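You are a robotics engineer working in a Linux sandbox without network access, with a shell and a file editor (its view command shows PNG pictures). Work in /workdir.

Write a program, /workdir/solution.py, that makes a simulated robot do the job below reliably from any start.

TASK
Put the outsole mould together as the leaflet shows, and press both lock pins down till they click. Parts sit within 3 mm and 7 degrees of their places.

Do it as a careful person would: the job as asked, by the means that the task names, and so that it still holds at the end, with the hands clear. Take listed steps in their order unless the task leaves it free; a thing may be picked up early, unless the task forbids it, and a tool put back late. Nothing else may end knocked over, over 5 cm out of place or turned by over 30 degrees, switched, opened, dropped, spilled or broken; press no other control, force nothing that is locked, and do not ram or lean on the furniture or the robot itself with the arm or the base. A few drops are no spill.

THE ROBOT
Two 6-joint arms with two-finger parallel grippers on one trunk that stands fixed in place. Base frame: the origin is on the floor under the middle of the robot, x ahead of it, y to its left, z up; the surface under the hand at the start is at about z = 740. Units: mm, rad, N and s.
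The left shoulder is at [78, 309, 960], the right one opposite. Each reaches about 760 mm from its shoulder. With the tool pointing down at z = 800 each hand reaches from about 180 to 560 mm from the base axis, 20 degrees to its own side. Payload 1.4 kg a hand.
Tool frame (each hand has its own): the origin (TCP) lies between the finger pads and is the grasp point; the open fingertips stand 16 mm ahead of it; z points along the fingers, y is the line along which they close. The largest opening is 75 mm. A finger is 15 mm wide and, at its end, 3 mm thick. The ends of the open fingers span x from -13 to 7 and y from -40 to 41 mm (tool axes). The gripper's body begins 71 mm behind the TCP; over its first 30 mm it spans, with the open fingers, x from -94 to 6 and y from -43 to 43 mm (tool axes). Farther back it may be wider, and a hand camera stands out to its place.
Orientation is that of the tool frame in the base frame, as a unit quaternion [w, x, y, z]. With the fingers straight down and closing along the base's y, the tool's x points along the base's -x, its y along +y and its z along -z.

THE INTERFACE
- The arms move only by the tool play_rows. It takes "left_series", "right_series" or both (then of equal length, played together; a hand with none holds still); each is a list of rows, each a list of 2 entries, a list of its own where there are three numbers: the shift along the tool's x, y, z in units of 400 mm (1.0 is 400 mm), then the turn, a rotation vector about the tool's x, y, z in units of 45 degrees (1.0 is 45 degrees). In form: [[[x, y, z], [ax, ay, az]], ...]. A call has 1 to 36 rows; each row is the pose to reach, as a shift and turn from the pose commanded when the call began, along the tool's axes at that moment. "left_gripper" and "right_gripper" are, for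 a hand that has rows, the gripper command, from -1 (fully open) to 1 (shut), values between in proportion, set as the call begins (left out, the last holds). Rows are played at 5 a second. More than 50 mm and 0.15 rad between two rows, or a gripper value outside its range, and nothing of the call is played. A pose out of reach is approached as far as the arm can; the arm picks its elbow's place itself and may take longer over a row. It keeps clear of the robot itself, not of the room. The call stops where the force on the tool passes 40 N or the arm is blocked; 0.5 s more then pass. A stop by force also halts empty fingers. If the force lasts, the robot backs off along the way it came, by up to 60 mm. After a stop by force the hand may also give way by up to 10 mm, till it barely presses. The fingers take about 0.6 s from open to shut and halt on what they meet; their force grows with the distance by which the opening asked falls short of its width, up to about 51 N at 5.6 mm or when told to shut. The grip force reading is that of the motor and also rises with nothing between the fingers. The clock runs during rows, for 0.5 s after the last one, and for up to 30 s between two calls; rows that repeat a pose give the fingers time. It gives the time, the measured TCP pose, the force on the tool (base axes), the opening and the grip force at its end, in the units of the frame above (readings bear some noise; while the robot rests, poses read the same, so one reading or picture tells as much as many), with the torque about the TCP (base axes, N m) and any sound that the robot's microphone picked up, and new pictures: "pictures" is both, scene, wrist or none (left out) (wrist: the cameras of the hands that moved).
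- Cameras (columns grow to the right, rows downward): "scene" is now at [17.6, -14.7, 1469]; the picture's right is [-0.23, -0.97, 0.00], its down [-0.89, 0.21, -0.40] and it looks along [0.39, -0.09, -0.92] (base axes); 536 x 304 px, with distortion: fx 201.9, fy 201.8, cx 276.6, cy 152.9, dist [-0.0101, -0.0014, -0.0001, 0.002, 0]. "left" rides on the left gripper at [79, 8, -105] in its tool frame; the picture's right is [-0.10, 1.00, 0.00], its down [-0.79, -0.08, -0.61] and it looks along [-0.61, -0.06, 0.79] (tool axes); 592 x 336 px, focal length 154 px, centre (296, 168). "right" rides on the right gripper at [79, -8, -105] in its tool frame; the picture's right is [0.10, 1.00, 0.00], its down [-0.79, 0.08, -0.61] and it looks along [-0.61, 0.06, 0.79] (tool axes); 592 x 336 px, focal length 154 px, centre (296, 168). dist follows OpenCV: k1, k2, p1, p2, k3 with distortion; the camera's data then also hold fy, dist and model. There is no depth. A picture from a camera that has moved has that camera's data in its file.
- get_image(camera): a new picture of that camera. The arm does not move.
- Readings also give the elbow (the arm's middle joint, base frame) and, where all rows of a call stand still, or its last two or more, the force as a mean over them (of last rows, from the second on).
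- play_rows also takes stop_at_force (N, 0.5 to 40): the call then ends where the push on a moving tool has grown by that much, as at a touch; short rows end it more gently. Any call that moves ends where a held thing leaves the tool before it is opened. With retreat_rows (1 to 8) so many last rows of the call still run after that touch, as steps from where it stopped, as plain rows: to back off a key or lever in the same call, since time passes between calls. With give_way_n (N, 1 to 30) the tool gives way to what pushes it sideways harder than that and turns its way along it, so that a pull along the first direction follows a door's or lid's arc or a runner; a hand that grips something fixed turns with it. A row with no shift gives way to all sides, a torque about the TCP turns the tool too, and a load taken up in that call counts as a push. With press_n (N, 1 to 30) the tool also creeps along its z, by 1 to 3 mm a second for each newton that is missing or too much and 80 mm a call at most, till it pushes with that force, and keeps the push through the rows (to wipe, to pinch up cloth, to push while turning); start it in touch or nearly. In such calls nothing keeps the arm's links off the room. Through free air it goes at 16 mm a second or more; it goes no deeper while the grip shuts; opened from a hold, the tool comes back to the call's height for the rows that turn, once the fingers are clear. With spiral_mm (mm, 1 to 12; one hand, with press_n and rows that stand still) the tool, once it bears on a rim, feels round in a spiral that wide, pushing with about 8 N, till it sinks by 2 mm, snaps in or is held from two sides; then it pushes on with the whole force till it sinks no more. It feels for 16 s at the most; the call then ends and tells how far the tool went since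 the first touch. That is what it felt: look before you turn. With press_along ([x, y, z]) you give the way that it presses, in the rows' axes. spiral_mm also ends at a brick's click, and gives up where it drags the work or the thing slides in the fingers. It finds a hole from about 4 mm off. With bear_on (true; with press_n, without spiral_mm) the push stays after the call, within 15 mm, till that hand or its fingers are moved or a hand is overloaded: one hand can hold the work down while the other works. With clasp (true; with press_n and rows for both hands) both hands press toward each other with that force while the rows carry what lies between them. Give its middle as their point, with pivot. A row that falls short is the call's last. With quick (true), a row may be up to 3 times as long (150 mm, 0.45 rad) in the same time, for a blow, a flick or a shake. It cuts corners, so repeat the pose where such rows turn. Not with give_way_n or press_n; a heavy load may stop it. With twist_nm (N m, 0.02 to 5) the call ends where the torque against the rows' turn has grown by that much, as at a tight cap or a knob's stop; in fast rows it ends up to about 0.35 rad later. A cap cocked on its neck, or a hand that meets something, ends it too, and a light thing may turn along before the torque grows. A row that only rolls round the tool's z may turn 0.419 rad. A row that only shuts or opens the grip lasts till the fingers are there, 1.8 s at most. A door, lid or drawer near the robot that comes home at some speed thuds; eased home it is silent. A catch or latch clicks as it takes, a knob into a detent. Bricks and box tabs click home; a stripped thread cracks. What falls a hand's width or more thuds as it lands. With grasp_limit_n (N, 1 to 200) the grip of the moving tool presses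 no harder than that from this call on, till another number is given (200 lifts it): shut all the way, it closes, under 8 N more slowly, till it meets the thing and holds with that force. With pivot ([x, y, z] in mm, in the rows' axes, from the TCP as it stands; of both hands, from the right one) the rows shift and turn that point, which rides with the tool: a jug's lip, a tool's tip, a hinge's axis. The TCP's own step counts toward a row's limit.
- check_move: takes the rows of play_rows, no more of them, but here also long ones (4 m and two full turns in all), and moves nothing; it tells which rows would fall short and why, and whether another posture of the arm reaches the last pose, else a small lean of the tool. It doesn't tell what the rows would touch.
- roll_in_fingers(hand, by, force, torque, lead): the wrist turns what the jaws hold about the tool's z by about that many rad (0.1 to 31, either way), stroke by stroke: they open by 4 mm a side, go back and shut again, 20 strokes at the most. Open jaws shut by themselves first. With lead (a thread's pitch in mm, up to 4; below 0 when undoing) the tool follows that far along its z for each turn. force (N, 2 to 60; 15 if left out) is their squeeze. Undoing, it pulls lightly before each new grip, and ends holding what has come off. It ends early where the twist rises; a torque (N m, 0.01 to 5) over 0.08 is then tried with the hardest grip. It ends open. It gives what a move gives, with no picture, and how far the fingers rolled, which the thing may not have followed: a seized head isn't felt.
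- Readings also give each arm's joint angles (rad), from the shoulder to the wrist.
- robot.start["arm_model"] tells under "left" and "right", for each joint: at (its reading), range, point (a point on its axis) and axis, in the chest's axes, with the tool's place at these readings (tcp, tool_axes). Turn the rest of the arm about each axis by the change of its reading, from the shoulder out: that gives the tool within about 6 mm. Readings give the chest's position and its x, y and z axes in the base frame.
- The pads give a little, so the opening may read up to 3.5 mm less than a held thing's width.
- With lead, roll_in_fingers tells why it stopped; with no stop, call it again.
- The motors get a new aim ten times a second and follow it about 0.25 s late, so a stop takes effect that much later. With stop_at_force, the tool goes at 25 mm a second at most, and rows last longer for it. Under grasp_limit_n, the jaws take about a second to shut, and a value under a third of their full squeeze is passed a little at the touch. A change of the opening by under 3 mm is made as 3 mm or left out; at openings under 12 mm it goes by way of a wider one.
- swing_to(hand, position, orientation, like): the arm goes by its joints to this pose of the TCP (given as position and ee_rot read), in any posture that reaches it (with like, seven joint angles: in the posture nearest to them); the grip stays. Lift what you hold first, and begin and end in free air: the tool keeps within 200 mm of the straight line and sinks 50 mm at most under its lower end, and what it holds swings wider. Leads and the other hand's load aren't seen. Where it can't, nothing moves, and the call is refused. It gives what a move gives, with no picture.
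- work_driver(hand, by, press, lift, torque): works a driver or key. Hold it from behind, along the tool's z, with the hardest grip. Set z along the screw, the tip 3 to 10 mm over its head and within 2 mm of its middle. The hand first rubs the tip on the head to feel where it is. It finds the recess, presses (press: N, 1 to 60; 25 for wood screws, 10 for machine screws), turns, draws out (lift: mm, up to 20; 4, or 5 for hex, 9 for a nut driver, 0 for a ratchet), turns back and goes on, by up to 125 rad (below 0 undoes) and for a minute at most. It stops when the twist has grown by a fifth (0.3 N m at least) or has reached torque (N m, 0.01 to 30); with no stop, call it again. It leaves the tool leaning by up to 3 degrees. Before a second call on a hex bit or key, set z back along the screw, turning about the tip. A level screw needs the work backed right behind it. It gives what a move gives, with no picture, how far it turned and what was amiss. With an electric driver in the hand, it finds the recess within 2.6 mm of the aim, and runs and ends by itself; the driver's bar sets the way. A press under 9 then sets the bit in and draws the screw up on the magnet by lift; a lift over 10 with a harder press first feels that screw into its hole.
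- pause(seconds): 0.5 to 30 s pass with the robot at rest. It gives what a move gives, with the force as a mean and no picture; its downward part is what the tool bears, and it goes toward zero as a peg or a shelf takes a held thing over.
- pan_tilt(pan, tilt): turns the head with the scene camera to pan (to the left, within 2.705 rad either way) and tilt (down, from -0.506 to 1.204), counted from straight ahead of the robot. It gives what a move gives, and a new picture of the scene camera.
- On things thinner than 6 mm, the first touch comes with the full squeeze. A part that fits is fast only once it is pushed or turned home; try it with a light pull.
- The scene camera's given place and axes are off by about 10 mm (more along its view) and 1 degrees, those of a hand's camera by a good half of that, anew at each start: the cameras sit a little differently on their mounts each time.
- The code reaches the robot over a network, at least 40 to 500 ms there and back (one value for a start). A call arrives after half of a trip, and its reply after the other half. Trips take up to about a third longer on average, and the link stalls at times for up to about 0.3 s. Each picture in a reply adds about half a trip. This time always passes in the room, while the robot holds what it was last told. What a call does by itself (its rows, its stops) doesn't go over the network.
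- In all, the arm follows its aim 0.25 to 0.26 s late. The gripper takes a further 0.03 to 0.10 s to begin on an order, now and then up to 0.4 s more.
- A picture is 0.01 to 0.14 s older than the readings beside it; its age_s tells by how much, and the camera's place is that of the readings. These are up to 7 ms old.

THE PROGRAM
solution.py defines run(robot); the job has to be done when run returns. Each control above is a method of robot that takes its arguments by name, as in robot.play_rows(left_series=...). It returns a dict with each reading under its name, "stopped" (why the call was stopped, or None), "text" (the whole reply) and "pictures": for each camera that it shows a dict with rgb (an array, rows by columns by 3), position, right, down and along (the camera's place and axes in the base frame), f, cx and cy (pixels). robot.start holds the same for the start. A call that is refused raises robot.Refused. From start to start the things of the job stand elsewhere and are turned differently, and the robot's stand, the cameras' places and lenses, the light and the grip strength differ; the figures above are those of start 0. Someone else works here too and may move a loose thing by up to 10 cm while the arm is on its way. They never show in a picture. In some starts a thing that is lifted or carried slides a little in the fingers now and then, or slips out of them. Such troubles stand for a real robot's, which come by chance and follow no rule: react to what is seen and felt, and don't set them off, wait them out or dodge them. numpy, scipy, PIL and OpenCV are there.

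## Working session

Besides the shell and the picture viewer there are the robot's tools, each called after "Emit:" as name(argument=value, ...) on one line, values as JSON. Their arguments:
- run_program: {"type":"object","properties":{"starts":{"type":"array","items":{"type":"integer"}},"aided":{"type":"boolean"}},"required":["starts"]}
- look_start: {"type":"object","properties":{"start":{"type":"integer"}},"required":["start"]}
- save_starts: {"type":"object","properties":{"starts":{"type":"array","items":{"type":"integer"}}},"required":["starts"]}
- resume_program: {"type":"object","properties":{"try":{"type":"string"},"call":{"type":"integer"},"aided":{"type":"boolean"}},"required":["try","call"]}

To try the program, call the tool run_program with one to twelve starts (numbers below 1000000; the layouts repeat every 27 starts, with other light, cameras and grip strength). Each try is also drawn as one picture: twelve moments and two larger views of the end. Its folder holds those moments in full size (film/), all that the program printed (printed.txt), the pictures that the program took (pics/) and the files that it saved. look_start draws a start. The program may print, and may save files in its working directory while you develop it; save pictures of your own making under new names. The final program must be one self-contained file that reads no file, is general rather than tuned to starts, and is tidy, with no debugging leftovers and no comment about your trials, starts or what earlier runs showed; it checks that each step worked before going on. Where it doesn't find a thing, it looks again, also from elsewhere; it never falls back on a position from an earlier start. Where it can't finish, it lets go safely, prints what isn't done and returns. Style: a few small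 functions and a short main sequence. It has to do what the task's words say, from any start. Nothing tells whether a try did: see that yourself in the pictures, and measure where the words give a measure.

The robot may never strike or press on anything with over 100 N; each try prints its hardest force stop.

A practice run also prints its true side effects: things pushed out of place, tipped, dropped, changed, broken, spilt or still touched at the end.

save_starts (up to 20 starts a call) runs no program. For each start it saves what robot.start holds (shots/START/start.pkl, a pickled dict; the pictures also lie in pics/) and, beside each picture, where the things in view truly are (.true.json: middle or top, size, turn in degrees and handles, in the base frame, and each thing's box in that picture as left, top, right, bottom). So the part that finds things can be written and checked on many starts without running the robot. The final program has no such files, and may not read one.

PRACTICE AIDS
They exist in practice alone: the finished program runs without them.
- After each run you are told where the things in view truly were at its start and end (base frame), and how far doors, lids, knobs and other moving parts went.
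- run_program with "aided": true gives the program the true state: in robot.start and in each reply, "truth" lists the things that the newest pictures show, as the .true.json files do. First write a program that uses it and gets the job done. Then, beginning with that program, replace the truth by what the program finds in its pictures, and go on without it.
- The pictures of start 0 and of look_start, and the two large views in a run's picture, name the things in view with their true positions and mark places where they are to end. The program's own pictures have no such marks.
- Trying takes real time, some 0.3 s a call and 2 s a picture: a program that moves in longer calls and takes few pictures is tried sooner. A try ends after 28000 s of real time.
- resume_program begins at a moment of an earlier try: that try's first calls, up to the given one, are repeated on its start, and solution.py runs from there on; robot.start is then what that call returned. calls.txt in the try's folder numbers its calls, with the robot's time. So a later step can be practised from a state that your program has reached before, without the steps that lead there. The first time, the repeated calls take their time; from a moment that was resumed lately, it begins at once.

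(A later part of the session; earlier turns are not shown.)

```bash
cd /workdir && cat src/30*.py src/40*.py
```

```text
# ---------------------------------------------------------------- pictures

FINGER_RIDGE = np.array([(6.9, 3.05, 14), (7, 7.4, -11), (7.3, 23.7, -50)])
FINGER_BACK = np.array([(-12.8, 0.92, 13), (-42.6, 0.92, -34)])
FINGER_END = np.array([(6.9, 0.9, 16.1), (6.9, 1.8, 16.1)])
GREYS = ('pale', 'paper', 'steel')


def finger_points(points, width, side):
    return (np.asarray(points, float) + (0, width / 2, 0)) * (1, side, 1)


def ramp(values, low, high):
    return np.clip((values - low) / (high - low), 0, 1).astype(np.float32)


def sampled(image, pixels):
    pixels = np.float32(pixels)
    return cv2.remap(image, pixels[..., 0], pixels[..., 1], cv2.INTER_CUBIC, borderMode=cv2.BORDER_REPLICATE)


def hidden(points, eye, things):
    """Which of the points one of the things hides from the eye."""
    covered, rays = np.zeros(len(points), bool), unit(points - eye)
    for thing in things:
        back = inverse(thing.where())
        near = norm(np.cross(rays, moved(thing.where(), thing.middle) - eye), axis=1) < norm(thing.extent)
        for prism in thing.prisms if near.any() else ():
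            covered[near] |= prism.hides(moved(back, points[near]), moved(back, eye))
    return covered


class View:
    """A picture from a hand's camera, with its colours judged against the table's."""

    def __init__(self, arm, picture):
        self.arm, self.focal = arm, picture['f']
        self.centre = np.array([picture['cx'], picture['cy']]) - 0.5
        self.rgb = cv2.GaussianBlur(np.float32(picture['rgb']), (0, 0), 0.6)
        self.size = np.array(self.rgb.shape[1::-1])
        self.place()
        logs = np.log(self.rgb + 6)
        colour = np.dstack([logs[..., 0] - logs[..., 1], logs[..., 1] - logs[..., 2], logs[..., 1]])
        warm, yellow, light = np.moveaxis(colour - self.table_colour(colour), -1, 0)
        lit = ramp(light, -2.0, -1.4)
        self.tones = {
            'green': ramp(-warm, 0.15, 0.45),
            'pale': ramp(-yellow - warm, 0.08, 0.25) * ramp(warm, -0.4, -0.25) * lit,
            'paper': ramp(-yellow - warm, 0.04, 0.12) * ramp(light, -0.5, -0.25),
            'steel': ramp(-yellow - warm, 0, 0.2) * ramp(warm, -0.4, -0.25),
            'yellow': ramp(yellow, 0.15, 0.5) * ramp(yellow - warm, 0, 0.25),
            'brown': ramp(warm + yellow, 0.08, 0.24) * ramp(warm, 0.03, 0.1) * ramp(yellow - warm, -0.6, -0.3) * lit,
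            'copper': ramp(warm, 0.25, 0.45),
            'red': ramp(warm - yellow, 0.4, 0.9),
            'dark': 1 - ramp(light, -1.3, -0.6)}

    def place(self):
        """Takes over the filter's present idea of the camera's pose."""
        self.tool, self.mount = self.arm.tool(), self.arm.mount()
        self.camera = self.tool @ self.mount
        mask = np.zeros(self.size[::-1], np.uint8)
        corners = [self.pixels(moved(self.tool, finger_points(
            [*FINGER_END, *FINGER_RIDGE, (9, 24, -72), (-55, 0, -56), *FINGER_BACK[::-1]], self.arm.width, side)))
            for side in (-1, 1)]
        body = self.pixels(moved(self.tool, [(7, -52, -56), (7, 52, -56), (25, 62, -95), (25, -62, -95)]))
        for polygon in corners + [body]:
            cv2.fillPoly(mask, [np.int32(np.round(polygon))], 1)
        self.open = cv2.dilate(mask, np.ones((5, 5), np.uint8)) == 0

    def table_colour(self, colour):
        """The commonest colour where the table should be; its hue is kept from picture to picture."""
        rows, columns = np.mgrid[4:self.size[1]:6, 4:self.size[0]:6]
        spots = self.on_level(np.dstack([columns, rows]), 0)
        seen = colour[rows, columns][self.open[rows, columns] & (np.abs(spots[..., 0] + 80) < 450)
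                                     & (np.abs(spots[..., 1] + 40) < 190)]
        hue = self.arm.table_hue
        if hue is None:
            hue = np.median(seen[seen[:, 2] > np.percentile(seen[:, 2], 40), :2], 0)
        alike = seen[norm(seen[:, :2] - hue, axis=1) < 0.08]
        if len(alike) > 150:
            self.arm.table_hue = np.median(alike[:, :2], 0)
            self.arm.table_light = np.percentile(alike[:, 2], 65)
        return np.float32([*self.arm.table_hue, self.arm.table_light])

    def pixels(self, points):
        local = moved(inverse(self.camera), points)
        return local[..., :2] / np.maximum(local[..., 2:], 1) * self.focal + self.centre

    def on_level(self, pixels, height):
        """Where the rays through the pixels meet the level plane at this height."""
        rays = np.concatenate([(pixels - self.centre) / self.focal, np.ones_like(pixels[..., :1])], -1)
        rays = rays @ self.camera[:3, :3].T
        return self.camera[:3, 3] + rays * (height - self.camera[2, 3]) / np.minimum(rays[..., 2:], -0.01)

    def inside(self, pixels):
        return ((pixels > 3) & (pixels < self.size - 4)).all(-1)

    def shows(self, points):
        """Which points lie in the picture and are not behind the gripper."""
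        pixels = self.pixels(points)
        shown = self.inside(pixels)
        shown[shown] = self.open[tuple(np.int32(np.round(pixels[shown])).T[::-1])]
        return shown

    def edge_offsets(self, pixels, normals, tone, spread):
        """How far along each normal the likeliest edge lies, and how clear it is (0 to 1).

        tone is the colour expected on the inner side, or None for an edge of any colours.
        """
        reach = min(2.5 * spread.max() + 1, 16)
        steps = np.arange(-reach - 2, reach + 2.01, 0.5)
        lines = pixels[:, None] + normals[:, None] * steps[:, None]
        colours = sampled(self.rgb, lines)
        rise = norm(colours[:, 2:] - colours[:, :-2], axis=2)
        level = (norm(colours[:, :-6], axis=2) + norm(colours[:, 6:], axis=2)) / 2 + 30
        before, here, after = rise[:, 1:-3], rise[:, 2:-2], rise[:, 3:-1]
        clear = ramp(here / level, 0.02, 0.16 if tone in ('', 'pale', 'paper', 'dark') else 0.07) * (here >= before) * (here > after)
        if tone not in ('', 'steel'):
            tones = sampled(self.tones[tone], lines)
            clear = clear * ramp(tones[:, :-6] - tones[:, 6:], -0.05 if tone in GREYS else 0.05, 0.3)
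        steps = steps[3:-3]
        best = (clear * np.sqrt(here) * np.exp(-0.5 * (steps / spread[:, None]) ** 2)).argmax(1)
        before, here, after, clear = (a[np.arange(len(best)), best] for a in (before, here, after, clear))
        fine = 0.25 * (before - after) / np.minimum(before - 2 * here + after, -1e-6)
        return steps[best] + np.clip(fine, -0.5, 0.5), clear * (np.abs(steps[best]) < 2.5 * spread + 1)

    def plan_view(self, tone, middle, radius, height, step, known):
        """A tone on a level square seen from above: 1 where it is, -1 where not, 0 where unseen or known."""
        marks = 2 * self.tones[tone] - 1
        for thing in known:
            corners = moved(thing.where(), thing.corners)
            corners = corners[moved(inverse(self.camera), corners)[:, 2] > 15]
            if len(corners) and (tone in GREYS or thing.prisms[0].tone not in GREYS):
                hull = cv2.convexHull(np.int32(np.round(self.pixels(corners))))
                cv2.fillPoly(marks, [hull], 0)
                cv2.polylines(marks, [hull], True, 0, 4)
        offsets = np.arange(-round(radius / step), round(radius / step) + 1) * step
        points = np.stack(np.broadcast_arrays(middle[0] + offsets, middle[1] + offsets[:, None], height), -1)
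        plan = sampled(marks, self.pixels(points)) * self.shows(points)
        if radius < 150:
            plan[plan < 0] *= ~hidden(points[plan < 0], self.camera[:3, 3], known)
        return plan

    def shadow(self, points, height):
        """Where the points appear in a plan view at this height."""
        eye = self.camera[:3, 3]
        return (eye + (points - eye) * (height - eye[2]) / np.minimum(points[:, 2:] - eye[2], -5))[:, :2]

    def stencil(self, prism, where, spot, radius, step):
        """Weights that add up to 1 over a plan view about the spot in which just this prism stands out."""
        side = 2 * round(radius / step) + 1
        mask = np.zeros((side, side), np.uint8)

        def cells(loop, z):
            flat = self.shadow(moved(where, np.c_[loop, np.full(len(loop), z)]), spot[2])
            return np.int32(np.round(((flat - spot[:2]) / step + side // 2) * 16))

        loops = [cells(prism.outline, prism.top)]
        if prism.shows == 'silhouette':
            loops = [cv2.convexHull(np.vstack(loops + [cells(prism.outline, prism.bottom)]))]
        elif prism.bottom == 0:
            loops += [cells(hole, prism.top) for hole in prism.holes]
        cv2.fillPoly(mask, loops, 1, shift=4)
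        brush = cv2.getStructuringElement(cv2.MORPH_ELLIPSE, (7, 7))
        outer, inner = cv2.dilate(mask, brush) - mask, mask - cv2.erode(mask, brush, iterations=2)
        return np.float32(inner / max(inner.sum(), 1) - outer / max(outer.sum(), 1)) / 2

    def search(self, name, guess, spot, radius, turns, known=()):
        """The best match for each turn of a guess about a spot, shifted within a radius; best first."""
        prisms = [prism for prism in SHAPES[name] if prism.tone]
        corners = moved(guess, corner_points(prisms))
        spot = np.array([*spot[:2], moved(guess, UP * prisms[0].top)[2]])
        margin = norm(self.shadow(corners, spot[2]) - spot[:2], axis=1).max() * 1.1 + 12
        step = 2.0 if margin > 120 else 1.0
        margin = round(min(margin, 220) / step) * step
        views = [self.plan_view(prism.tone, spot, radius + margin, spot[2], step, known) for prism in prisms]
        found = []
        for turn in turns:
            where = pose(spot, rot_z(turn)) @ pose(-spot) @ guess
            scores = sum(share * cv2.matchTemplate(view, self.stencil(prism, where, spot, margin, step), cv2.TM_CCORR)
                         for share, prism, view in zip((1,) if len(prisms) == 1 else (0.7, 0.3), prisms, views))
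            _, score, _, cell = cv2.minMaxLoc(scores)
            found.append((score, pose([*(np.array(cell) - len(scores) // 2) * step, 0]) @ where))
        return sorted(found, key=lambda match: -match[0])

    def blobs(self, tone, known):
        """Area and middle of the patches of a tone on the table that the known things do not explain."""
        plan = np.uint8(self.plan_view(tone, (0, 0), 500, 8, 2, known) > 0.1)
        _, _, stats, middles = cv2.connectedComponentsWithStats(plan)
        return [(4 * area, middle) for area, middle in zip(stats[1:, 4], 2 * middles[1:] - 500)
                if area > 10 and abs(middle[1]) < 275]


# ---------------------------------------------------------------- what is where

ARM_ERRORS = {
    'stand': np.array([100, 100, 2.5, 0.4 * DEG, 0.4 * DEG, 1 * DEG]),
    'offset': np.array([1.5, 2, 2, 2.5, 2.5, 2.5]) * DEG,
    'sag': np.array([0, 0.08, 0.15, 0.4, 0.4, 0.4]) * DEG,
    'play': np.array([0.05, 0.03, 0.03, 0.05, 0.05, 0.05]) * DEG,
    'lash': np.array([0, 0, 0, 0.08, 0.08, 0.08]) * DEG,
    'wobble': np.array([0.1, 0.08, 0.08, 0.15, 0.15, 0.15]) * DEG,
    'mount': np.array([6, 6, 8, 0.5 * DEG, 0.5 * DEG, 0.5 * DEG])}
USUAL_ERRORS = {
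    'sag': np.array([0, 0.02, 0.04, 0.35, 0.45, 0.3]) * DEG,
    'play': np.array([-0.15, -0.02, 0, -0.03, -0.04, -0.03]) * DEG,
    'lash': np.array([0, 0, 0, 0.09, 0.08, 0.08]) * DEG}
# How far the outline of a thing may be shifted and swollen in one picture (pixels), and its size be off (mm²).
OUTLINE_ERRORS = np.array([0.16, 0.16, 1.4, 70])
TABLE_HEIGHT = 740


class ArmModel:
    """Where an arm's tool and camera truly are, given its joint readings."""

    def __init__(self, name, reading):
        self.name, self.side = name, 1 if name == 'left' else -1
        self.shoulder = pose((60, 300 * self.side, 960))
        self.stand = pose((0, -520, -TABLE_HEIGHT), rot_z(90 * DEG)) @ self.shoulder
        self.errors = {key: np.zeros(6) + USUAL_ERRORS.get(key, 0) for key in ARM_ERRORS}
        self.table_hue = self.table_light = self.angles = self.load = None
        self.direction, self.travel = np.zeros(6), np.zeros(6)
        self.read(reading)

    def read(self, reading):
        j, mirror = reading[self.name + '_joint angles'], -self.side
        angles = np.array([mirror * j[0], j[1], j[3] - 90 * DEG, j[4], mirror * (90 * DEG - j[5]), mirror * j[6]])
        if self.angles is not None:
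            self.direction = np.clip(self.direction + (angles - self.angles) / (0.2 * DEG), -1, 1)
            self.travel += np.abs(angles - self.angles)
        self.angles, self.width = angles, reading[self.name + '_width']

    def causes(self, angles):
        """What each kind of joint error is proportional to."""
        load = gravity_torques(angles)
        return {'offset': 1, 'sag': load, 'play': self.direction, 'lash': np.tanh(load / 0.08), 'wobble': 1}

    def bias(self, angles):
        return sum(self.errors[key] * cause for key, cause in self.causes(angles).items())

    def root(self):
        return nudged(self.stand, self.errors['stand'])

    def tool(self, angles=None):
        angles = self.angles if angles is None else angles
        return self.root() @ chain(angles + self.bias(angles))[0]

    def mount(self):
        along, right = np.array([-0.609, -0.06 * self.side, 0.791]), np.array([-0.098 * self.side, 0.995, 0])
        axes = Rotation.from_matrix(np.c_[right, np.cross(along, right), along]).as_matrix()
        return nudged(pose((79.3, 7.8 * self.side, -105.4), axes), self.errors['mount'])


class Thing:
    """A part on the table or in the mould; while it is held, its pose is counted from the tool."""

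    def __init__(self, name, where):
        self.name, self.prisms, self.pose, self.holder = name, SHAPES[name], where, None
        self.corners = corner_points(self.prisms)
        self.middle = (self.corners.max(0) + self.corners.min(0)) / 2
        self.extent = self.corners.max(0) - self.middle

    def where(self):
        return self.holder.tool() @ self.pose if self.holder else self.pose


class World:
    """A Kalman filter over the arms' errors and the things' poses, fed with edges in pictures."""

    def __init__(self, arms):
        self.arms, self.things, self.slots, self.covariance = arms, [], {}, np.zeros((0, 0))
        for arm in arms:
            for key, spread in ARM_ERRORS.items():
                self.doubt((arm, key), spread)
        self.base = self.add('base', pose(), np.zeros(6))

    def doubt(self, key, spread, afresh=False):
        """Adds uncertainty to an entry of the filter, or starts the entry afresh."""
        if key not in self.slots:
            self.slots[key] = slice(len(self.covariance), len(self.covariance) + len(spread))
            self.covariance = np.pad(self.covariance, (0, len(spread)))
        slot = self.slots[key]
        if afresh:
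            self.covariance[slot, :] = self.covariance[:, slot] = 0
        self.covariance[slot, slot] += np.diag(np.square(spread)) if np.ndim(spread) == 1 else spread @ spread.T

    def add(self, name, where, spread):
        self.things.append(Thing(name, where))
        self.doubt(self.things[-1], spread)
        return self.things[-1]

    def remove(self, thing):
        gone = self.slots.pop(thing)
        self.things.remove(thing)
        self.covariance = np.delete(np.delete(self.covariance, gone, 0), gone, 1)
        self.slots = {key: slice(6 * k, 6 * k + 6) for k, key in enumerate(self.slots)}

    def shift(self, change):
        for key, slot in self.slots.items():
            if isinstance(key, Thing):
                key.pose = nudged(key.pose, change[slot]) if change[slot].any() else key.pose
            else:
                key[0].errors[key[1]] += change[slot]

    def age(self, arm):
        """Lets the arm's wobble drift by as much as its joints have moved."""
        kept = np.exp(-0.06 - arm.travel.sum() / 2 - arm.travel / (0.05, 0.4, 0.4, 0.4, 0.2, 0.2))
        slot = self.slots[arm, 'wobble']
        self.covariance[slot, :] *= kept[:, None]
        self.covariance[:, slot] *= kept
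        arm.errors['wobble'] *= kept
        self.doubt((arm, 'wobble'), ARM_ERRORS['wobble'] * np.sqrt(1 - kept ** 2))
        arm.travel = np.zeros(6)

    def tool_rates(self, arm):
        """The tool's twist for each entry of the filter."""
        rates, root = np.zeros((6, len(self.covariance))), arm.root()
        joints = np.kron(np.eye(2), root[:3, :3]) @ jacobian(arm.angles + arm.bias(arm.angles))
        for key, cause in arm.causes(arm.angles).items():
            rates[:, self.slots[arm, key]] = joints * cause
        rates[:, self.slots[arm, 'stand']] = carried_twist(root, arm.tool())
        return rates

    def hand_over(self, thing, arm):
        """Counts a thing's pose from this arm's tool from now on, or from the mould if arm is None."""
        tool, where, slot = (arm or thing.holder).tool(), thing.where(), self.slots[thing]
        rates = carried_twist(tool, where) @ self.tool_rates(arm or thing.holder)
        turn, change = np.kron(np.eye(2), tool[:3, :3]), np.eye(len(self.covariance))
        change[slot] = turn.T @ (change[slot] - rates) if arm else turn @ change[slot] + rates
        self.covariance = change @ self.covariance @ change.T
        (arm or thing.holder).load = thing if arm else None
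        thing.holder, thing.pose = arm, inverse(tool) @ where if arm else where

    def visible_edges(self, view, thing):
        """Rows of point, direction and outer side for the thing's edges in view, and their tones."""
        where, eye = thing.where(), view.camera[:3, 3]
        rows, tones = [np.zeros((0, 9))], []
        for prism in thing.prisms:
            if prism.tone:
                edges = prism.edges(moved(inverse(where), eye))
                rows.append(edges[:, :9])
                tones += ['' if hole else prism.tone for hole in edges[:, 9]]
        rows = np.vstack(rows).reshape(-1, 3, 3) @ where[:3, :3].T
        rows[:, 0] += where[:3, 3]
        seen = view.shows(rows[:, 0])
        seen[seen] = ~hidden(rows[seen, 0], eye, self.things)
        alike = [other for other in self.things if other is not thing and other.prisms[0].tone == thing.prisms[0].tone == 'green']
        seen[seen] = ~hidden(3 * rows[seen, 0] - 2 * eye, eye, alike)
        return rows[seen], np.array(tones, str)[seen]

    @staticmethod
    def finger_edges(view):
        rows = []
        for side in (-1, 1):
            for line, outward in ((FINGER_RIDGE, (0.3, side, 0.5)), (FINGER_BACK, (-1, -side, 0.5)),
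                                  (FINGER_END, (1, 0, 1))):
                line = finger_points(line, view.arm.width, side)
                for a, b in zip(line, line[1:]):
                    count = int(norm(b - a) / 6) + 3
                    rows += [(a + (b - a) * (k + 0.5) / count, unit(b - a), outward) for k in range(count)]
        rows = np.array(rows) @ view.tool[:3, :3].T
        rows[:, 0] += view.tool[:3, 3]
        return rows, np.full(len(rows), 'dark')

    def edge_rates(self, view, thing, rows):
        """Each edge's pixel, and how far it moves for each outline error and each entry of the filter."""
        points, along, outward = rows.transpose(1, 0, 2)
        arm, axes, rays = view.arm, view.camera[:3, :3], points - view.camera[:3, 3]
        planes = np.cross(along, rays)
        planes *= np.sign((planes * outward).sum(1))[:, None] / norm(planes @ axes[:, :2], axis=1)[:, None]
        pixels, normals = view.pixels(points), planes @ axes[:, :2]
        gain = planes * view.focal / (rays @ axes[:, 2:])

        def about(frame, local):
            rates = np.hstack([gain, np.cross(points - frame[:3, 3], gain)])
            return rates @ np.kron(np.eye(2), view.tool[:3, :3]) if local else rates

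        held = thing is None or thing.holder is arm
        rates = np.zeros((len(points), len(self.covariance)))
        if not held:
            rates -= about(view.tool, False) @ self.tool_rates(arm)
        if thing is not None:
            rates[:, self.slots[thing]] += about(thing.where(), held)
        rates[:, self.slots[arm, 'mount']] -= about(view.camera, True)
        farther = (moved(thing.where(), thing.middle) - view.camera[:3, 3]) / thing.extent.max() ** 2 if thing else 0 * UP
        return pixels, np.c_[normals, np.ones(len(points)), gain @ farther], rates

    def measure(self, view, thing, covariance, narrowing):
        """Looks for a thing's edges near their expected places; None stands for the fingers."""
        rows, tones = self.visible_edges(view, thing) if thing else self.finger_edges(view)
        pixels, normals, rates = self.edge_rates(view, thing, rows)
        spread = np.clip(np.sqrt(np.abs((rates @ covariance * rates).sum(1))) * narrowing, 0.9, 6)
        offsets, clear = np.zeros((2, len(rows)))
        for tone in set(tones):
            k = tones == tone
            offsets[k], clear[k] = view.edge_offsets(pixels[k], normals[k, :2], tone, spread[k])
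        return rates, normals, offsets, clear, spread

    def observe(self, view, things, hint=None, least=-1):
        """Fits the things to the picture; gives the share of each one's edges that was found (-1: unseen).

        hint is an entry of the filter and a change to it from which the fit begins. The fit is taken
        back if the share of all edges is under least, and the second result tells whether it was kept.
        """
        prior, total = self.covariance, np.zeros(len(self.covariance))
        if hint:
            total[self.slots[hint[0]]] = hint[1]
            self.shift(total)
            view.place()
        for narrowing in (1.3, 0.7, 0.35, 0.15, 0):
            measured = [self.measure(view, thing, prior, narrowing) for thing in things]
            step = np.zeros(len(prior))
            for round_ in range(3):
                weight, pull = np.zeros_like(prior), np.zeros(len(prior))
                for rates, normals, offsets, clear, spread in measured:
                    misfit = (offsets - rates @ step) / (spread * (1.5, 0.8, 0.6)[round_])
                    shares = clear / (1 + misfit ** 2) / spread * min(2, 120 / (len(clear) + 1))
                    both = np.c_[rates, normals, offsets]
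                    sums = both.T @ (both * shares[:, None])
                    own = slice(len(prior), -1)
                    sums -= sums[:, own] @ np.linalg.solve(sums[own, own] + np.diag(OUTLINE_ERRORS ** -2.0), sums[own])
                    weight += sums[:len(prior), :len(prior)]
                    pull += sums[:len(prior), -1]
                posterior = np.linalg.solve(np.eye(len(prior)) + prior @ weight, prior)
                step = posterior @ (pull + weight @ total) - total
            self.shift(step)
            total += step
            view.place()
        found = [clear * (np.abs(offsets - rates @ step) < 1) for rates, _, offsets, clear, _ in measured]
        kept = sum(map(sum, found)) > least * sum(map(len, found))
        if kept:
            self.covariance = (posterior + posterior.T) / 2
        else:
            self.shift(-total)
            view.place()
        return [edges.mean() if len(edges) > 8 else -1 for edges in found], kept

    def find_fingers(self, view):
        """Learns how the camera sits on its mount from where the fingers stand in the picture."""
        rows, _ = self.finger_edges(view)
        normals = self.edge_rates(view, None, rows)[1][:, :2]
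        shifts = np.mgrid[-18:19:2, -18:19:2, -22:23:2].reshape(3, -1).T
        pixels = view.pixels(rows[:, 0] - (shifts @ view.tool[:3, :3].T)[:, None])
        light = np.log(view.rgb[..., 1] + 10)
        contrast = np.clip(sampled(light, pixels + 2.5 * normals) - sampled(light, pixels - 2.5 * normals), -0.5, 0.5)
        hint = (view.arm, 'mount'), np.r_[shifts[contrast.sum(1).argmax()], 0, 0, 0]
        return self.observe(view, [None], hint)[0][0]

    def find_base(self, view):
        """Ties the arm to the mould by the base in the picture; tells whether it was found."""
        found = view.search('base', pose(), (0, 0), 160, np.arange(-12, 13, 3) * DEG)[0][1]
        root = view.arm.root()
        hint = (view.arm, 'stand'), twist_between(root, inverse(found) @ root)
        return self.observe(view, [self.base], hint, least=0.55)[0][0] >= 0.55
```

```bash
cd /workdir && cat src/50*.py src/60*.py
```

```text
# ---------------------------------------------------------------- moving an arm

STICKING = np.array([4, 16, 13, 10, 7, 5]) / 1000
STIFFNESS = np.array([80, 80, 80, 10, 10, 10]) * 1000
LEVERS = np.array([450, 450, 350, 240, 170, 100])
OPEN, EMPTY = 75, 1.5
FINGERTIP = np.array([7, 0, 16])


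class Arm(ArmModel):
    """Moves an arm in its joints' terms, leading each joint by what its friction holds back."""

    def __init__(self, robot, name):
        super().__init__(name, robot.start)
        self.robot, self.aim = robot, self.angles
        self.leads = np.array([-STICKING, STICKING])
        self.rest = np.array([0.6 * self.side, 0, 0.3, 1.2, 0, 0])

    def solve(self, tools):
        """The joint readings at which the tool truly has these poses."""
        angles = joint_angles(inverse(self.root()) @ tools)
        return angles - self.bias(angles if angles.ndim == 1 else self.angles)

    def nearest(self, tool):
        return np.clip(self.solve(tool), JOINT_LOW + 0.03, JOINT_HIGH - 0.03)

    def strain(self, tools):
        """How awkward these poses are for the arm; infinite where they are out of reach."""
        angles = self.solve(tools)
        room = np.minimum(angles - JOINT_LOW, JOINT_HIGH - angles)
        stretch = np.maximum(-0.3 - angles[..., 2], 0) / 0.25
        cost = (0.1 / np.maximum(room, 0.01)).sum(-1) + 0.7 * np.square(angles[..., 4:]).sum(-1) + stretch ** 2
        return np.where(room.min(-1) > 0.07, cost, np.inf)

    def play(self, aims, width=None, **options):
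        """Plays rows through these joint aims."""
        aims = [aim for start, end in zip([self.aim, *aims], aims) for aim in self.sweep(start, end)]
        while len(aims) > 36:
            self.play(aims[:36], width)
            aims = aims[36:]
        start = inverse(chain(self.aim)[0])
        steps = [start @ chain(aim)[0] for aim in aims]
        options[self.name + '_series'] = [[list(step[:3, 3] / 400), list(rotation_vector(step[:3, :3]) / (45 * DEG))]
                                          for step in steps]
        if width is not None:
            options[self.name + '_gripper'] = float(np.clip(1 - 2 * width / OPEN, -1, 1))
        try:
            reply = self.robot.play_rows(**options)
        except self.robot.Refused as refusal:
            raise Trouble(f'the {self.name} arm refused a move: {refusal}') from None
        self.read(reply)
        self.aim = self.angles if reply['stopped'] else np.array(aims[-1])
        if reply['stopped'] or norm(chain(self.aim)[0][:3, 3] - chain(self.angles)[0][:3, 3]) > 150:
            self.settle_aim()
            raise Trouble(f"the {self.name} arm was stopped: {reply['stopped']}")
        if self.load and self.width < EMPTY:
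            raise Trouble(f'the {self.load.name} slipped out of the fingers')
        return reply

    def settle_aim(self):
        """Makes the pose at which the arm stands its commanded pose."""
        tool = self.shoulder @ chain(self.angles)[0]
        turn = np.roll(Rotation.from_matrix(tool[:3, :3]).as_quat(), 1)
        with contextlib.suppress(self.robot.Refused):
            reply = self.robot.swing_to(hand=self.name, position=list(tool[:3, 3]), orientation=list(turn))
            self.aim = self.angles
            self.read(reply)

    def sweep(self, start, end, step=35):
        """Joint aims that lead evenly from start to end."""
        poses = [chain(angles)[0] for angles in np.linspace(start, end, 5)]
        twists = np.array([twist_between(a, b) for a, b in zip(poses, poses[1:])])
        count = 4 * max(norm(twists[:, :3], axis=1).max() / step, norm(twists[:, 3:], axis=1).max() / 0.12)
        return list(np.linspace(start, end, int(count) + 2)[1:])

    def line(self, start, end, step):
        """Joint aims that keep the tool on the straight line between two poses."""
        twist = twist_between(start, end)
        count = int(max(norm(twist[:3]) / step, norm(twist[3:]) / 0.07)) + 1
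        return [self.nearest(nudged(start, twist * (k + 1) / count)) for k in range(count)]

    def led(self, path):
        """The aims that lead each joint along a path by what its friction holds back, and the share of each lead."""
        low, high = self.leads
        share, aims = np.clip((self.aim - self.angles - low) / (high - low), 0, 1), []
        for last, angles in zip([self.angles, *path], path):
            share = np.clip(share + (angles - last) * LEVERS, 0, 1)
            aims.append(angles + low + share * (high - low))
        return aims, share

    def follow(self, path, width=None):
        """Moves along a path through free air and learns the leads from what is missing at its end."""
        aims, share = self.led(path + path[-1:])
        self.play(aims, width)
        missing = path[-1] - self.angles
        if np.abs(missing).max() < 0.025:
            self.leads += 0.3 * np.clip(missing, -0.01, 0.01) * [share == 0, share == 1]
            self.leads = np.clip(self.leads, np.outer((-2, 0.1), STICKING), np.outer((-0.1, 2), STICKING))

    def glide(self, tool, step=8):
        self.follow(self.line(self.tool(), tool, step))

    def urge(self, steps):
        """Goes through steps of (tool pose, force, rows), loading the joints so that the load or fingertip pushes thus."""
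        path, loads, start, before = [], [], self.tool(), np.zeros(3)
        point = self.load.pose[:3, 3] if self.load else FINGERTIP
        for tool, force, rows in steps:
            for share in np.arange(1, rows + 1) / rows:
                path.append(self.nearest(nudged(start, twist_between(start, tool) * share)))
                push, hand = (before + (force - before) * share) @ self.root()[:3, :3], chain(path[-1])[0]
                loads.append(np.r_[push, np.cross(hand[:3, :3] @ point, push)] @ jacobian(path[-1]) / STIFFNESS)
            start, before = tool, force
        return self.play(list(np.add(self.led(path)[0], loads)))

    def grip(self, width, **options):
        return self.play([self.aim] * 5, width, **options)


# ---------------------------------------------------------------- keeping clear of things

@functools.lru_cache(maxsize=None)
def gripper_points(width):
    """Rows of a point on the hand, in the tool's frame, and the room that it needs."""
    points = []
    for z in (16, 13, 9, 4, -3, -11, -22, -34, -45, -56):
        back = np.interp(z, (-56, -34, 13, 16), (-55, -42.6, -12.8, -8))
        thick = np.interp(z, (-50, -11, 14), (24, 7.4, 3.1))
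        room = np.interp(z, (-56, 13), (6, 1))
        for x in np.linspace(back, 7, int((7 - back) / 8) + 2):
            points += [(x, side * (width / 2 + y), z, room) for side in (-1, 1) for y in (0, thick)]
    points += [(x, y, z, 8) for x in np.linspace(-94, 6, 8) for y in np.linspace(-43, 43, 7) for z in (-71, -101)]
    points += [(x, y, -105, 24) for x in (25, 50, 79) for y in (-14, 14)]
    return np.array(points + [(-44, 0, -135, 50), (-44, 0, -175, 60)])


def clearance(points, room, things):
    """The least spare room between these points and the table or any of the things."""
    least = (points[..., 2] - room).min()
    room = np.broadcast_to(room, points.shape[:-1])
    for thing in things:
        local = moved(inverse(thing.pose), points)
        near = (np.abs(local - thing.middle) < thing.extent + room[..., None] + 25).all(-1)
        if near.any():
            least = min(least, *((prism.distance(local[near]) - room[near]).min() for prism in thing.prisms))
    return least


def hand_clearance(tools, widths, things):
    points = np.vstack([gripper_points(round(width)) for width in widths])
    return clearance(np.array([moved(tool, points[:, :3]) for tool in tools]), points[:, 3], things)


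# ---------------------------------------------------------------- looking and finding

LOOSE = {'green': ['heel', 'arch', 'ball', 'toe'], 'pale': ['frame', 'lid'], 'brown': ['rack', 'filler'],
         'yellow': ['stamp', 'bush'], 'red': ['lock pin'], 'copper': ['vent'], 'steel': ['guide pin']}
SURVEY = [(-300, -80), (-400, -170), (-380, 100), (-200, 110), (-100, -170),
          (220, -140), (380, -50), (280, 110), (60, 90)]
ON_TABLE = np.array([3, 3, 0.2, 0.003, 0.003, 0.08])
ON_A_PART = np.array([3, 3, 2.5, 0.12, 0.12, 0.08])


class Cell(World):
    """The robot at the table: it travels, looks and finds the parts."""

    def __init__(self, robot):
        super().__init__([Arm(robot, 'right'), Arm(robot, 'left')])
        self.arm, self.eyes, self.leads = self.arms[0], [], []
        self.missing = [*LOOSE['green'], *LOOSE['pale'], *LOOSE['brown'], 'stamp', 'lock pin', 'lock pin']
        self.fallen, self.suspects = set(), set()
        self.add('next workplace', pose((-645, 0, 0)), np.zeros(6))

    def named(self, name):
        return [thing for thing in self.things if thing.name == name]

    def standing(self, but=None):
        return [thing for thing in self.things if not thing.holder and thing is not but]

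    def path_clearance(self, arm, path, width):
        tools = [arm.root() @ chain(angles + arm.bias(arm.angles))[0] for angles in path]
        least = min(hand_clearance(tools, {width, arm.width}, self.standing()), min(tool[2, 3] for tool in tools) - 50)
        if arm.load:
            points = np.array([moved(tool @ arm.load.pose, arm.load.corners[::3]) for tool in tools])
            least = min(least, clearance(points, np.array(3), self.standing()))
        return least

    def travel(self, arm, tool, width=None):
        """Goes up, across and down to a pose, no higher than is needed to keep clear of everything."""
        if arm is not self.arm:
            self.park(self.arm)
            self.arm = arm
        start, routes = arm.tool(), []
        for height, pull in itertools.product((0, 20, 45, 75, 110, 150), (0, 0.3, 0.7)):
            level = max(start[2, 3], tool[2, 3]) + height
            above = [raised(end, level - end[2, 3]) for end in (start, tool)]
            first, last = (arm.nearest(end) for end in above)
            middle = (first + last) / 2
            middle[1:4] += pull * (arm.rest - middle)[1:4]
            path = [first] + arm.sweep(first, middle, 12) + arm.sweep(middle, last, 12)
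            routes.append((self.path_clearance(arm, path, width or arm.width), above, first, middle, last))
            if routes[-1][0] > 22:
                break
        room, above, first, middle, last = max(routes, key=lambda route: route[0] - route[1][0][2, 3] / 50)
        if room < 0:
            raise Trouble(f'the {arm.name} hand has no free way')
        arm.follow([*arm.line(start, above[0], 20), first, *arm.sweep(first, middle), *arm.sweep(middle, last), last,
                    last, *arm.line(above[1], tool, 12)], width)

    def park(self, arm):
        if norm(arm.angles - arm.rest) > 0.1:
            self.travel(arm, arm.tool(arm.rest))

    def picture(self, arm):
        reply = arm.play([arm.aim], pictures='wrist')
        self.age(arm)
        return View(arm, reply['pictures'][arm.name])

    def look(self, arm, view=None):
        """Takes a picture and fits to it all that is known and near."""
        view = view or self.picture(arm)
        things = [thing for thing in self.things if thing.prisms[0].tone
                  and norm(thing.where()[:3, 3] - view.camera[:3, 3]) < 300 + 2 * thing.extent[0]]
        view.shares = dict.fromkeys(self.things, -1)
        if things:
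            shares, kept = self.observe(view, things, least=0.62)
            if not kept:
                self.doubt((arm, 'wobble'), 3 * ARM_ERRORS['wobble'])
                shares, _ = self.observe(view, things)
            view.shares.update(zip(things, shares))
        for thing, share in view.shares.items():
            if share > 0.5:
                self.suspects.discard(thing)
            elif 0 <= share < 0.15:
                self.suspects.add(thing)
        return view

    def look_at(self, point, distance, arms=None):
        """Looks at a point from the best place near this distance, and not from where it did lately."""
        point, options = np.array(point, float), []
        for arm in arms or self.arms:
            outward = math.atan2(*(point - arm.root()[:3, 3])[1::-1])
            for turn, pitch, farther in itertools.product((0, -25, 25, -55, 55), range(-30, 51, 10), (0, 40, 100, 180)):
                axes = hand_axes(outward + turn * DEG, pitch * DEG)
                eye = point - axes @ (-0.29, 0, 0.956) * (distance + farther)
                tool = pose(eye - axes @ (79, 0, -105), axes)
                again = sum(norm(eye - before) < 60 and norm(point - aim) < 30 for before, aim in self.eyes[-12:])
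                cost = farther / 50 + ((pitch + 10) / 35) ** 2 + (arm is not self.arm) + 2 * again
                options.append((cost + arm.strain(tool), arm, tool, eye))
        round_it = point + np.array([(0, 0, 0), (22, 0, -6), (-22, 0, -6), (0, 22, -6), (0, -22, -6)])
        others = [thing for thing in self.standing() if clearance(point[None] * (1, 1, 0) + 15 * UP, np.zeros(1), [thing]) > 0]
        options = [(cost + hidden(round_it, eye, others) @ (6, 1, 1, 1, 1), arm, tool, eye)
                   for cost, arm, tool, eye in sorted(options, key=lambda option: option[0])[:120] if cost < np.inf]
        for _, arm, tool, eye in sorted(options, key=lambda option: option[0]):
            if hand_clearance([tool], {OPEN}, self.standing()) > 12:
                self.eyes.append((eye, point))
                self.travel(arm, tool, OPEN)
                return self.look(arm)
        raise Trouble('no hand can look there')

    def find_mould(self, arm):
        """Finds the fixed base and learns the arm's errors from a few views of it."""
        for aside in (0, 60, -60):
            self.travel(arm, pose((-40 * arm.side + aside, -100, 240), hand_axes((90 - 15 * arm.side) * DEG, 15 * DEG)))
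            view = self.picture(arm)
            if self.find_fingers(view) > 0.5 and self.find_base(view):
                break
        else:
            raise Trouble(f'the {arm.name} camera does not find the base')
        views = []
        for x, y, z, yaw, pitch in ((20, -100, 190, 15, 40), (100, -70, 150, -15, 20), (110, -130, 130, 55, 25),
                                    (40, -110, 120, 0, 30)):
            tool = pose((-arm.side * x, y, z), hand_axes((90 - arm.side * yaw) * DEG, pitch * DEG))
            if arm.strain(tool) < np.inf:
                self.travel(arm, tool)
                views.append(self.picture(arm))
                self.observe(views[-1], [self.base, None])
        return views

    def find_leaflet(self, views):
        turns = np.arange(-24, 25, 2) * DEG
        matches = [view.search('leaflet foot', pose((0, 160, 0)), (0, 160), 130, turns, [self.base])[0] for view in views]
        score, foot = max(matches, key=lambda match: match[0])
        if score < 0.25:
            raise Trouble('the leaflet is not to be seen')
        self.add('leaflet', foot @ pose(axes=rot_x(75 * DEG)), np.zeros(6))

    def recognise(self, view, names, spot, radius):
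        """The name and pose of the part that fits best near the spot, if any does."""
        fits = [(1.05, None, None)]
        for name in set(names):
            for rest in rests(name)[:1 + (name in self.fallen)]:
                turns = [0] if name in ROUND and rest[2, 2] > 0.5 else np.arange(0, 360, 5) * DEG
                matches = view.search(name, pose(spot) @ rest, spot, radius, turns, self.standing())
                for _ in range(4):
                    if matches and matches[0][0] > 0.15:
                        score, where = matches[0]
                        thing = self.add(name, where, ON_A_PART if spot[2] else ON_TABLE)
                        fits.append((min(0.25 + score / 2, 0.65) + self.observe(view, [thing], least=2)[0][0], name, where))
                        self.remove(thing)
                        matches = [match for match in matches if norm(twist_between(where, match[1])[3:]) > 0.6]
        return max(fits, key=lambda fit: fit[0])[1:]

    def forget(self, thing):
        """Counts a part as missing, to be looked for first where it was."""
        self.note(moved(thing.where(), thing.middle)[:2], [thing.name], 300 if thing.extent[0] > 100 else 160)
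        self.missing.append(thing.name)
        self.remove(thing)

    def note(self, spot, names, distance):
        self.leads.append({'spot': spot, 'names': names, 'distance': distance, 'looks': 0})

    def stock_rack(self, view, rack):
        """Expects the small parts in the rack's seats, turning it the way that the bush shows."""
        def seat(where, name, x):
            return where @ pose((x, 0, RACK_TOP - (20 if name == 'guide pin' else 7)))

        def bush_score(where):
            guess = seat(where, 'bush', *RACK_SEATS['bush'])
            return view.search('bush', guess, guess[:3, 3], 6, [0])[0][0]

        rack.pose = max((rack.pose, rack.pose @ pose(axes=rot_z(math.pi))), key=bush_score)
        for name, seats in RACK_SEATS.items():
            for x in seats:
                self.add(name, seat(rack.pose, name, x), np.array([2, 2, 0.5, 0.01, 0.01, 0]))

    def ground(self, view, spot):
        """The point on top of a thing, or on the table, on which a part lies that appears at this spot."""
        for height in range(LID_TOP, 0, -1):
            point = np.c_[view.shadow(np.array([(*spot, 8)]), height + 8), height]
            if clearance(point - 0.5 * UP, np.zeros(1), self.standing()) < 0:
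                return point[0]
        return np.r_[spot, 0]

    def follow_blobs(self, view, aim):
        """Recognises the missing things that are near enough in this view, and notes the rest for a closer look."""
        for tone, kinds in LOOSE.items():
            blobs = view.blobs(tone, self.standing()) if set(kinds) & set(self.missing) else []
            for area, spot in sorted(blobs, key=lambda blob: -blob[0]):
                names = [name for name in kinds if (name in self.missing or tone == 'green')
                         and 0.25 < area / cv2.contourArea(np.float32(SHAPES[name][0].outline)) < 12]
                if clearance(np.array([(*spot, 9)]), np.array(8), self.standing()) < 0:
                    names = [name for name in names if name in self.fallen]
                if not set(names) & set(self.missing):
                    continue
                large = area > 2500 and tone != 'green'
                ground = self.ground(view, spot) if set(names) & self.fallen else np.r_[spot, 0]
                spot = ground[:2]
                near = norm(ground - view.camera[:3, 3]) < (380 if large else 230) or norm(spot - aim) < 25
                name, where = self.recognise(view, names, ground, 60 if large else 16) if near else (None, None)
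                if name in self.missing:
                    self.missing.remove(name)
                    thing = self.add(name, where, ON_A_PART if ground[2] else ON_TABLE)
                    self.observe(view, [thing])
                    if name == 'rack':
                        self.stock_rack(view, thing)
                elif all(norm(spot - lead['spot']) > 25 for lead in self.leads):
                    self.note(spot, names, 300 if large else 160)

    def survey(self, wanted):
        """Looks over the table until none of the wanted parts is missing; tells whether that came about."""
        spots = list(SURVEY)
        while set(wanted) & set(self.missing):
            leads = [lead for lead in self.leads if lead['looks'] < 3 and set(lead['names']) & set(self.missing) & set(wanted)
                     and (lead['distance'] > 200 or 'rack' not in self.missing)
                     and all(norm(lead['spot'] - moved(thing.pose, thing.middle)[:2]) > 20 for thing in self.standing())]
            if leads:
                lead = min(leads, key=lambda lead: 1000 * lead['looks'] + norm(lead['spot'] - self.arm.tool()[:2, 3]))
                lead['looks'] += 1
                spot, distance = lead['spot'], lead['distance']
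            elif spots:
                spot, distance = np.array(spots.pop(0)), 280
            else:
                break
            try:
                self.follow_blobs(self.look_at((*spot, 12), distance), spot)
            except Trouble:
                continue
        self.leads = []
        return not set(wanted) & set(self.missing)
```

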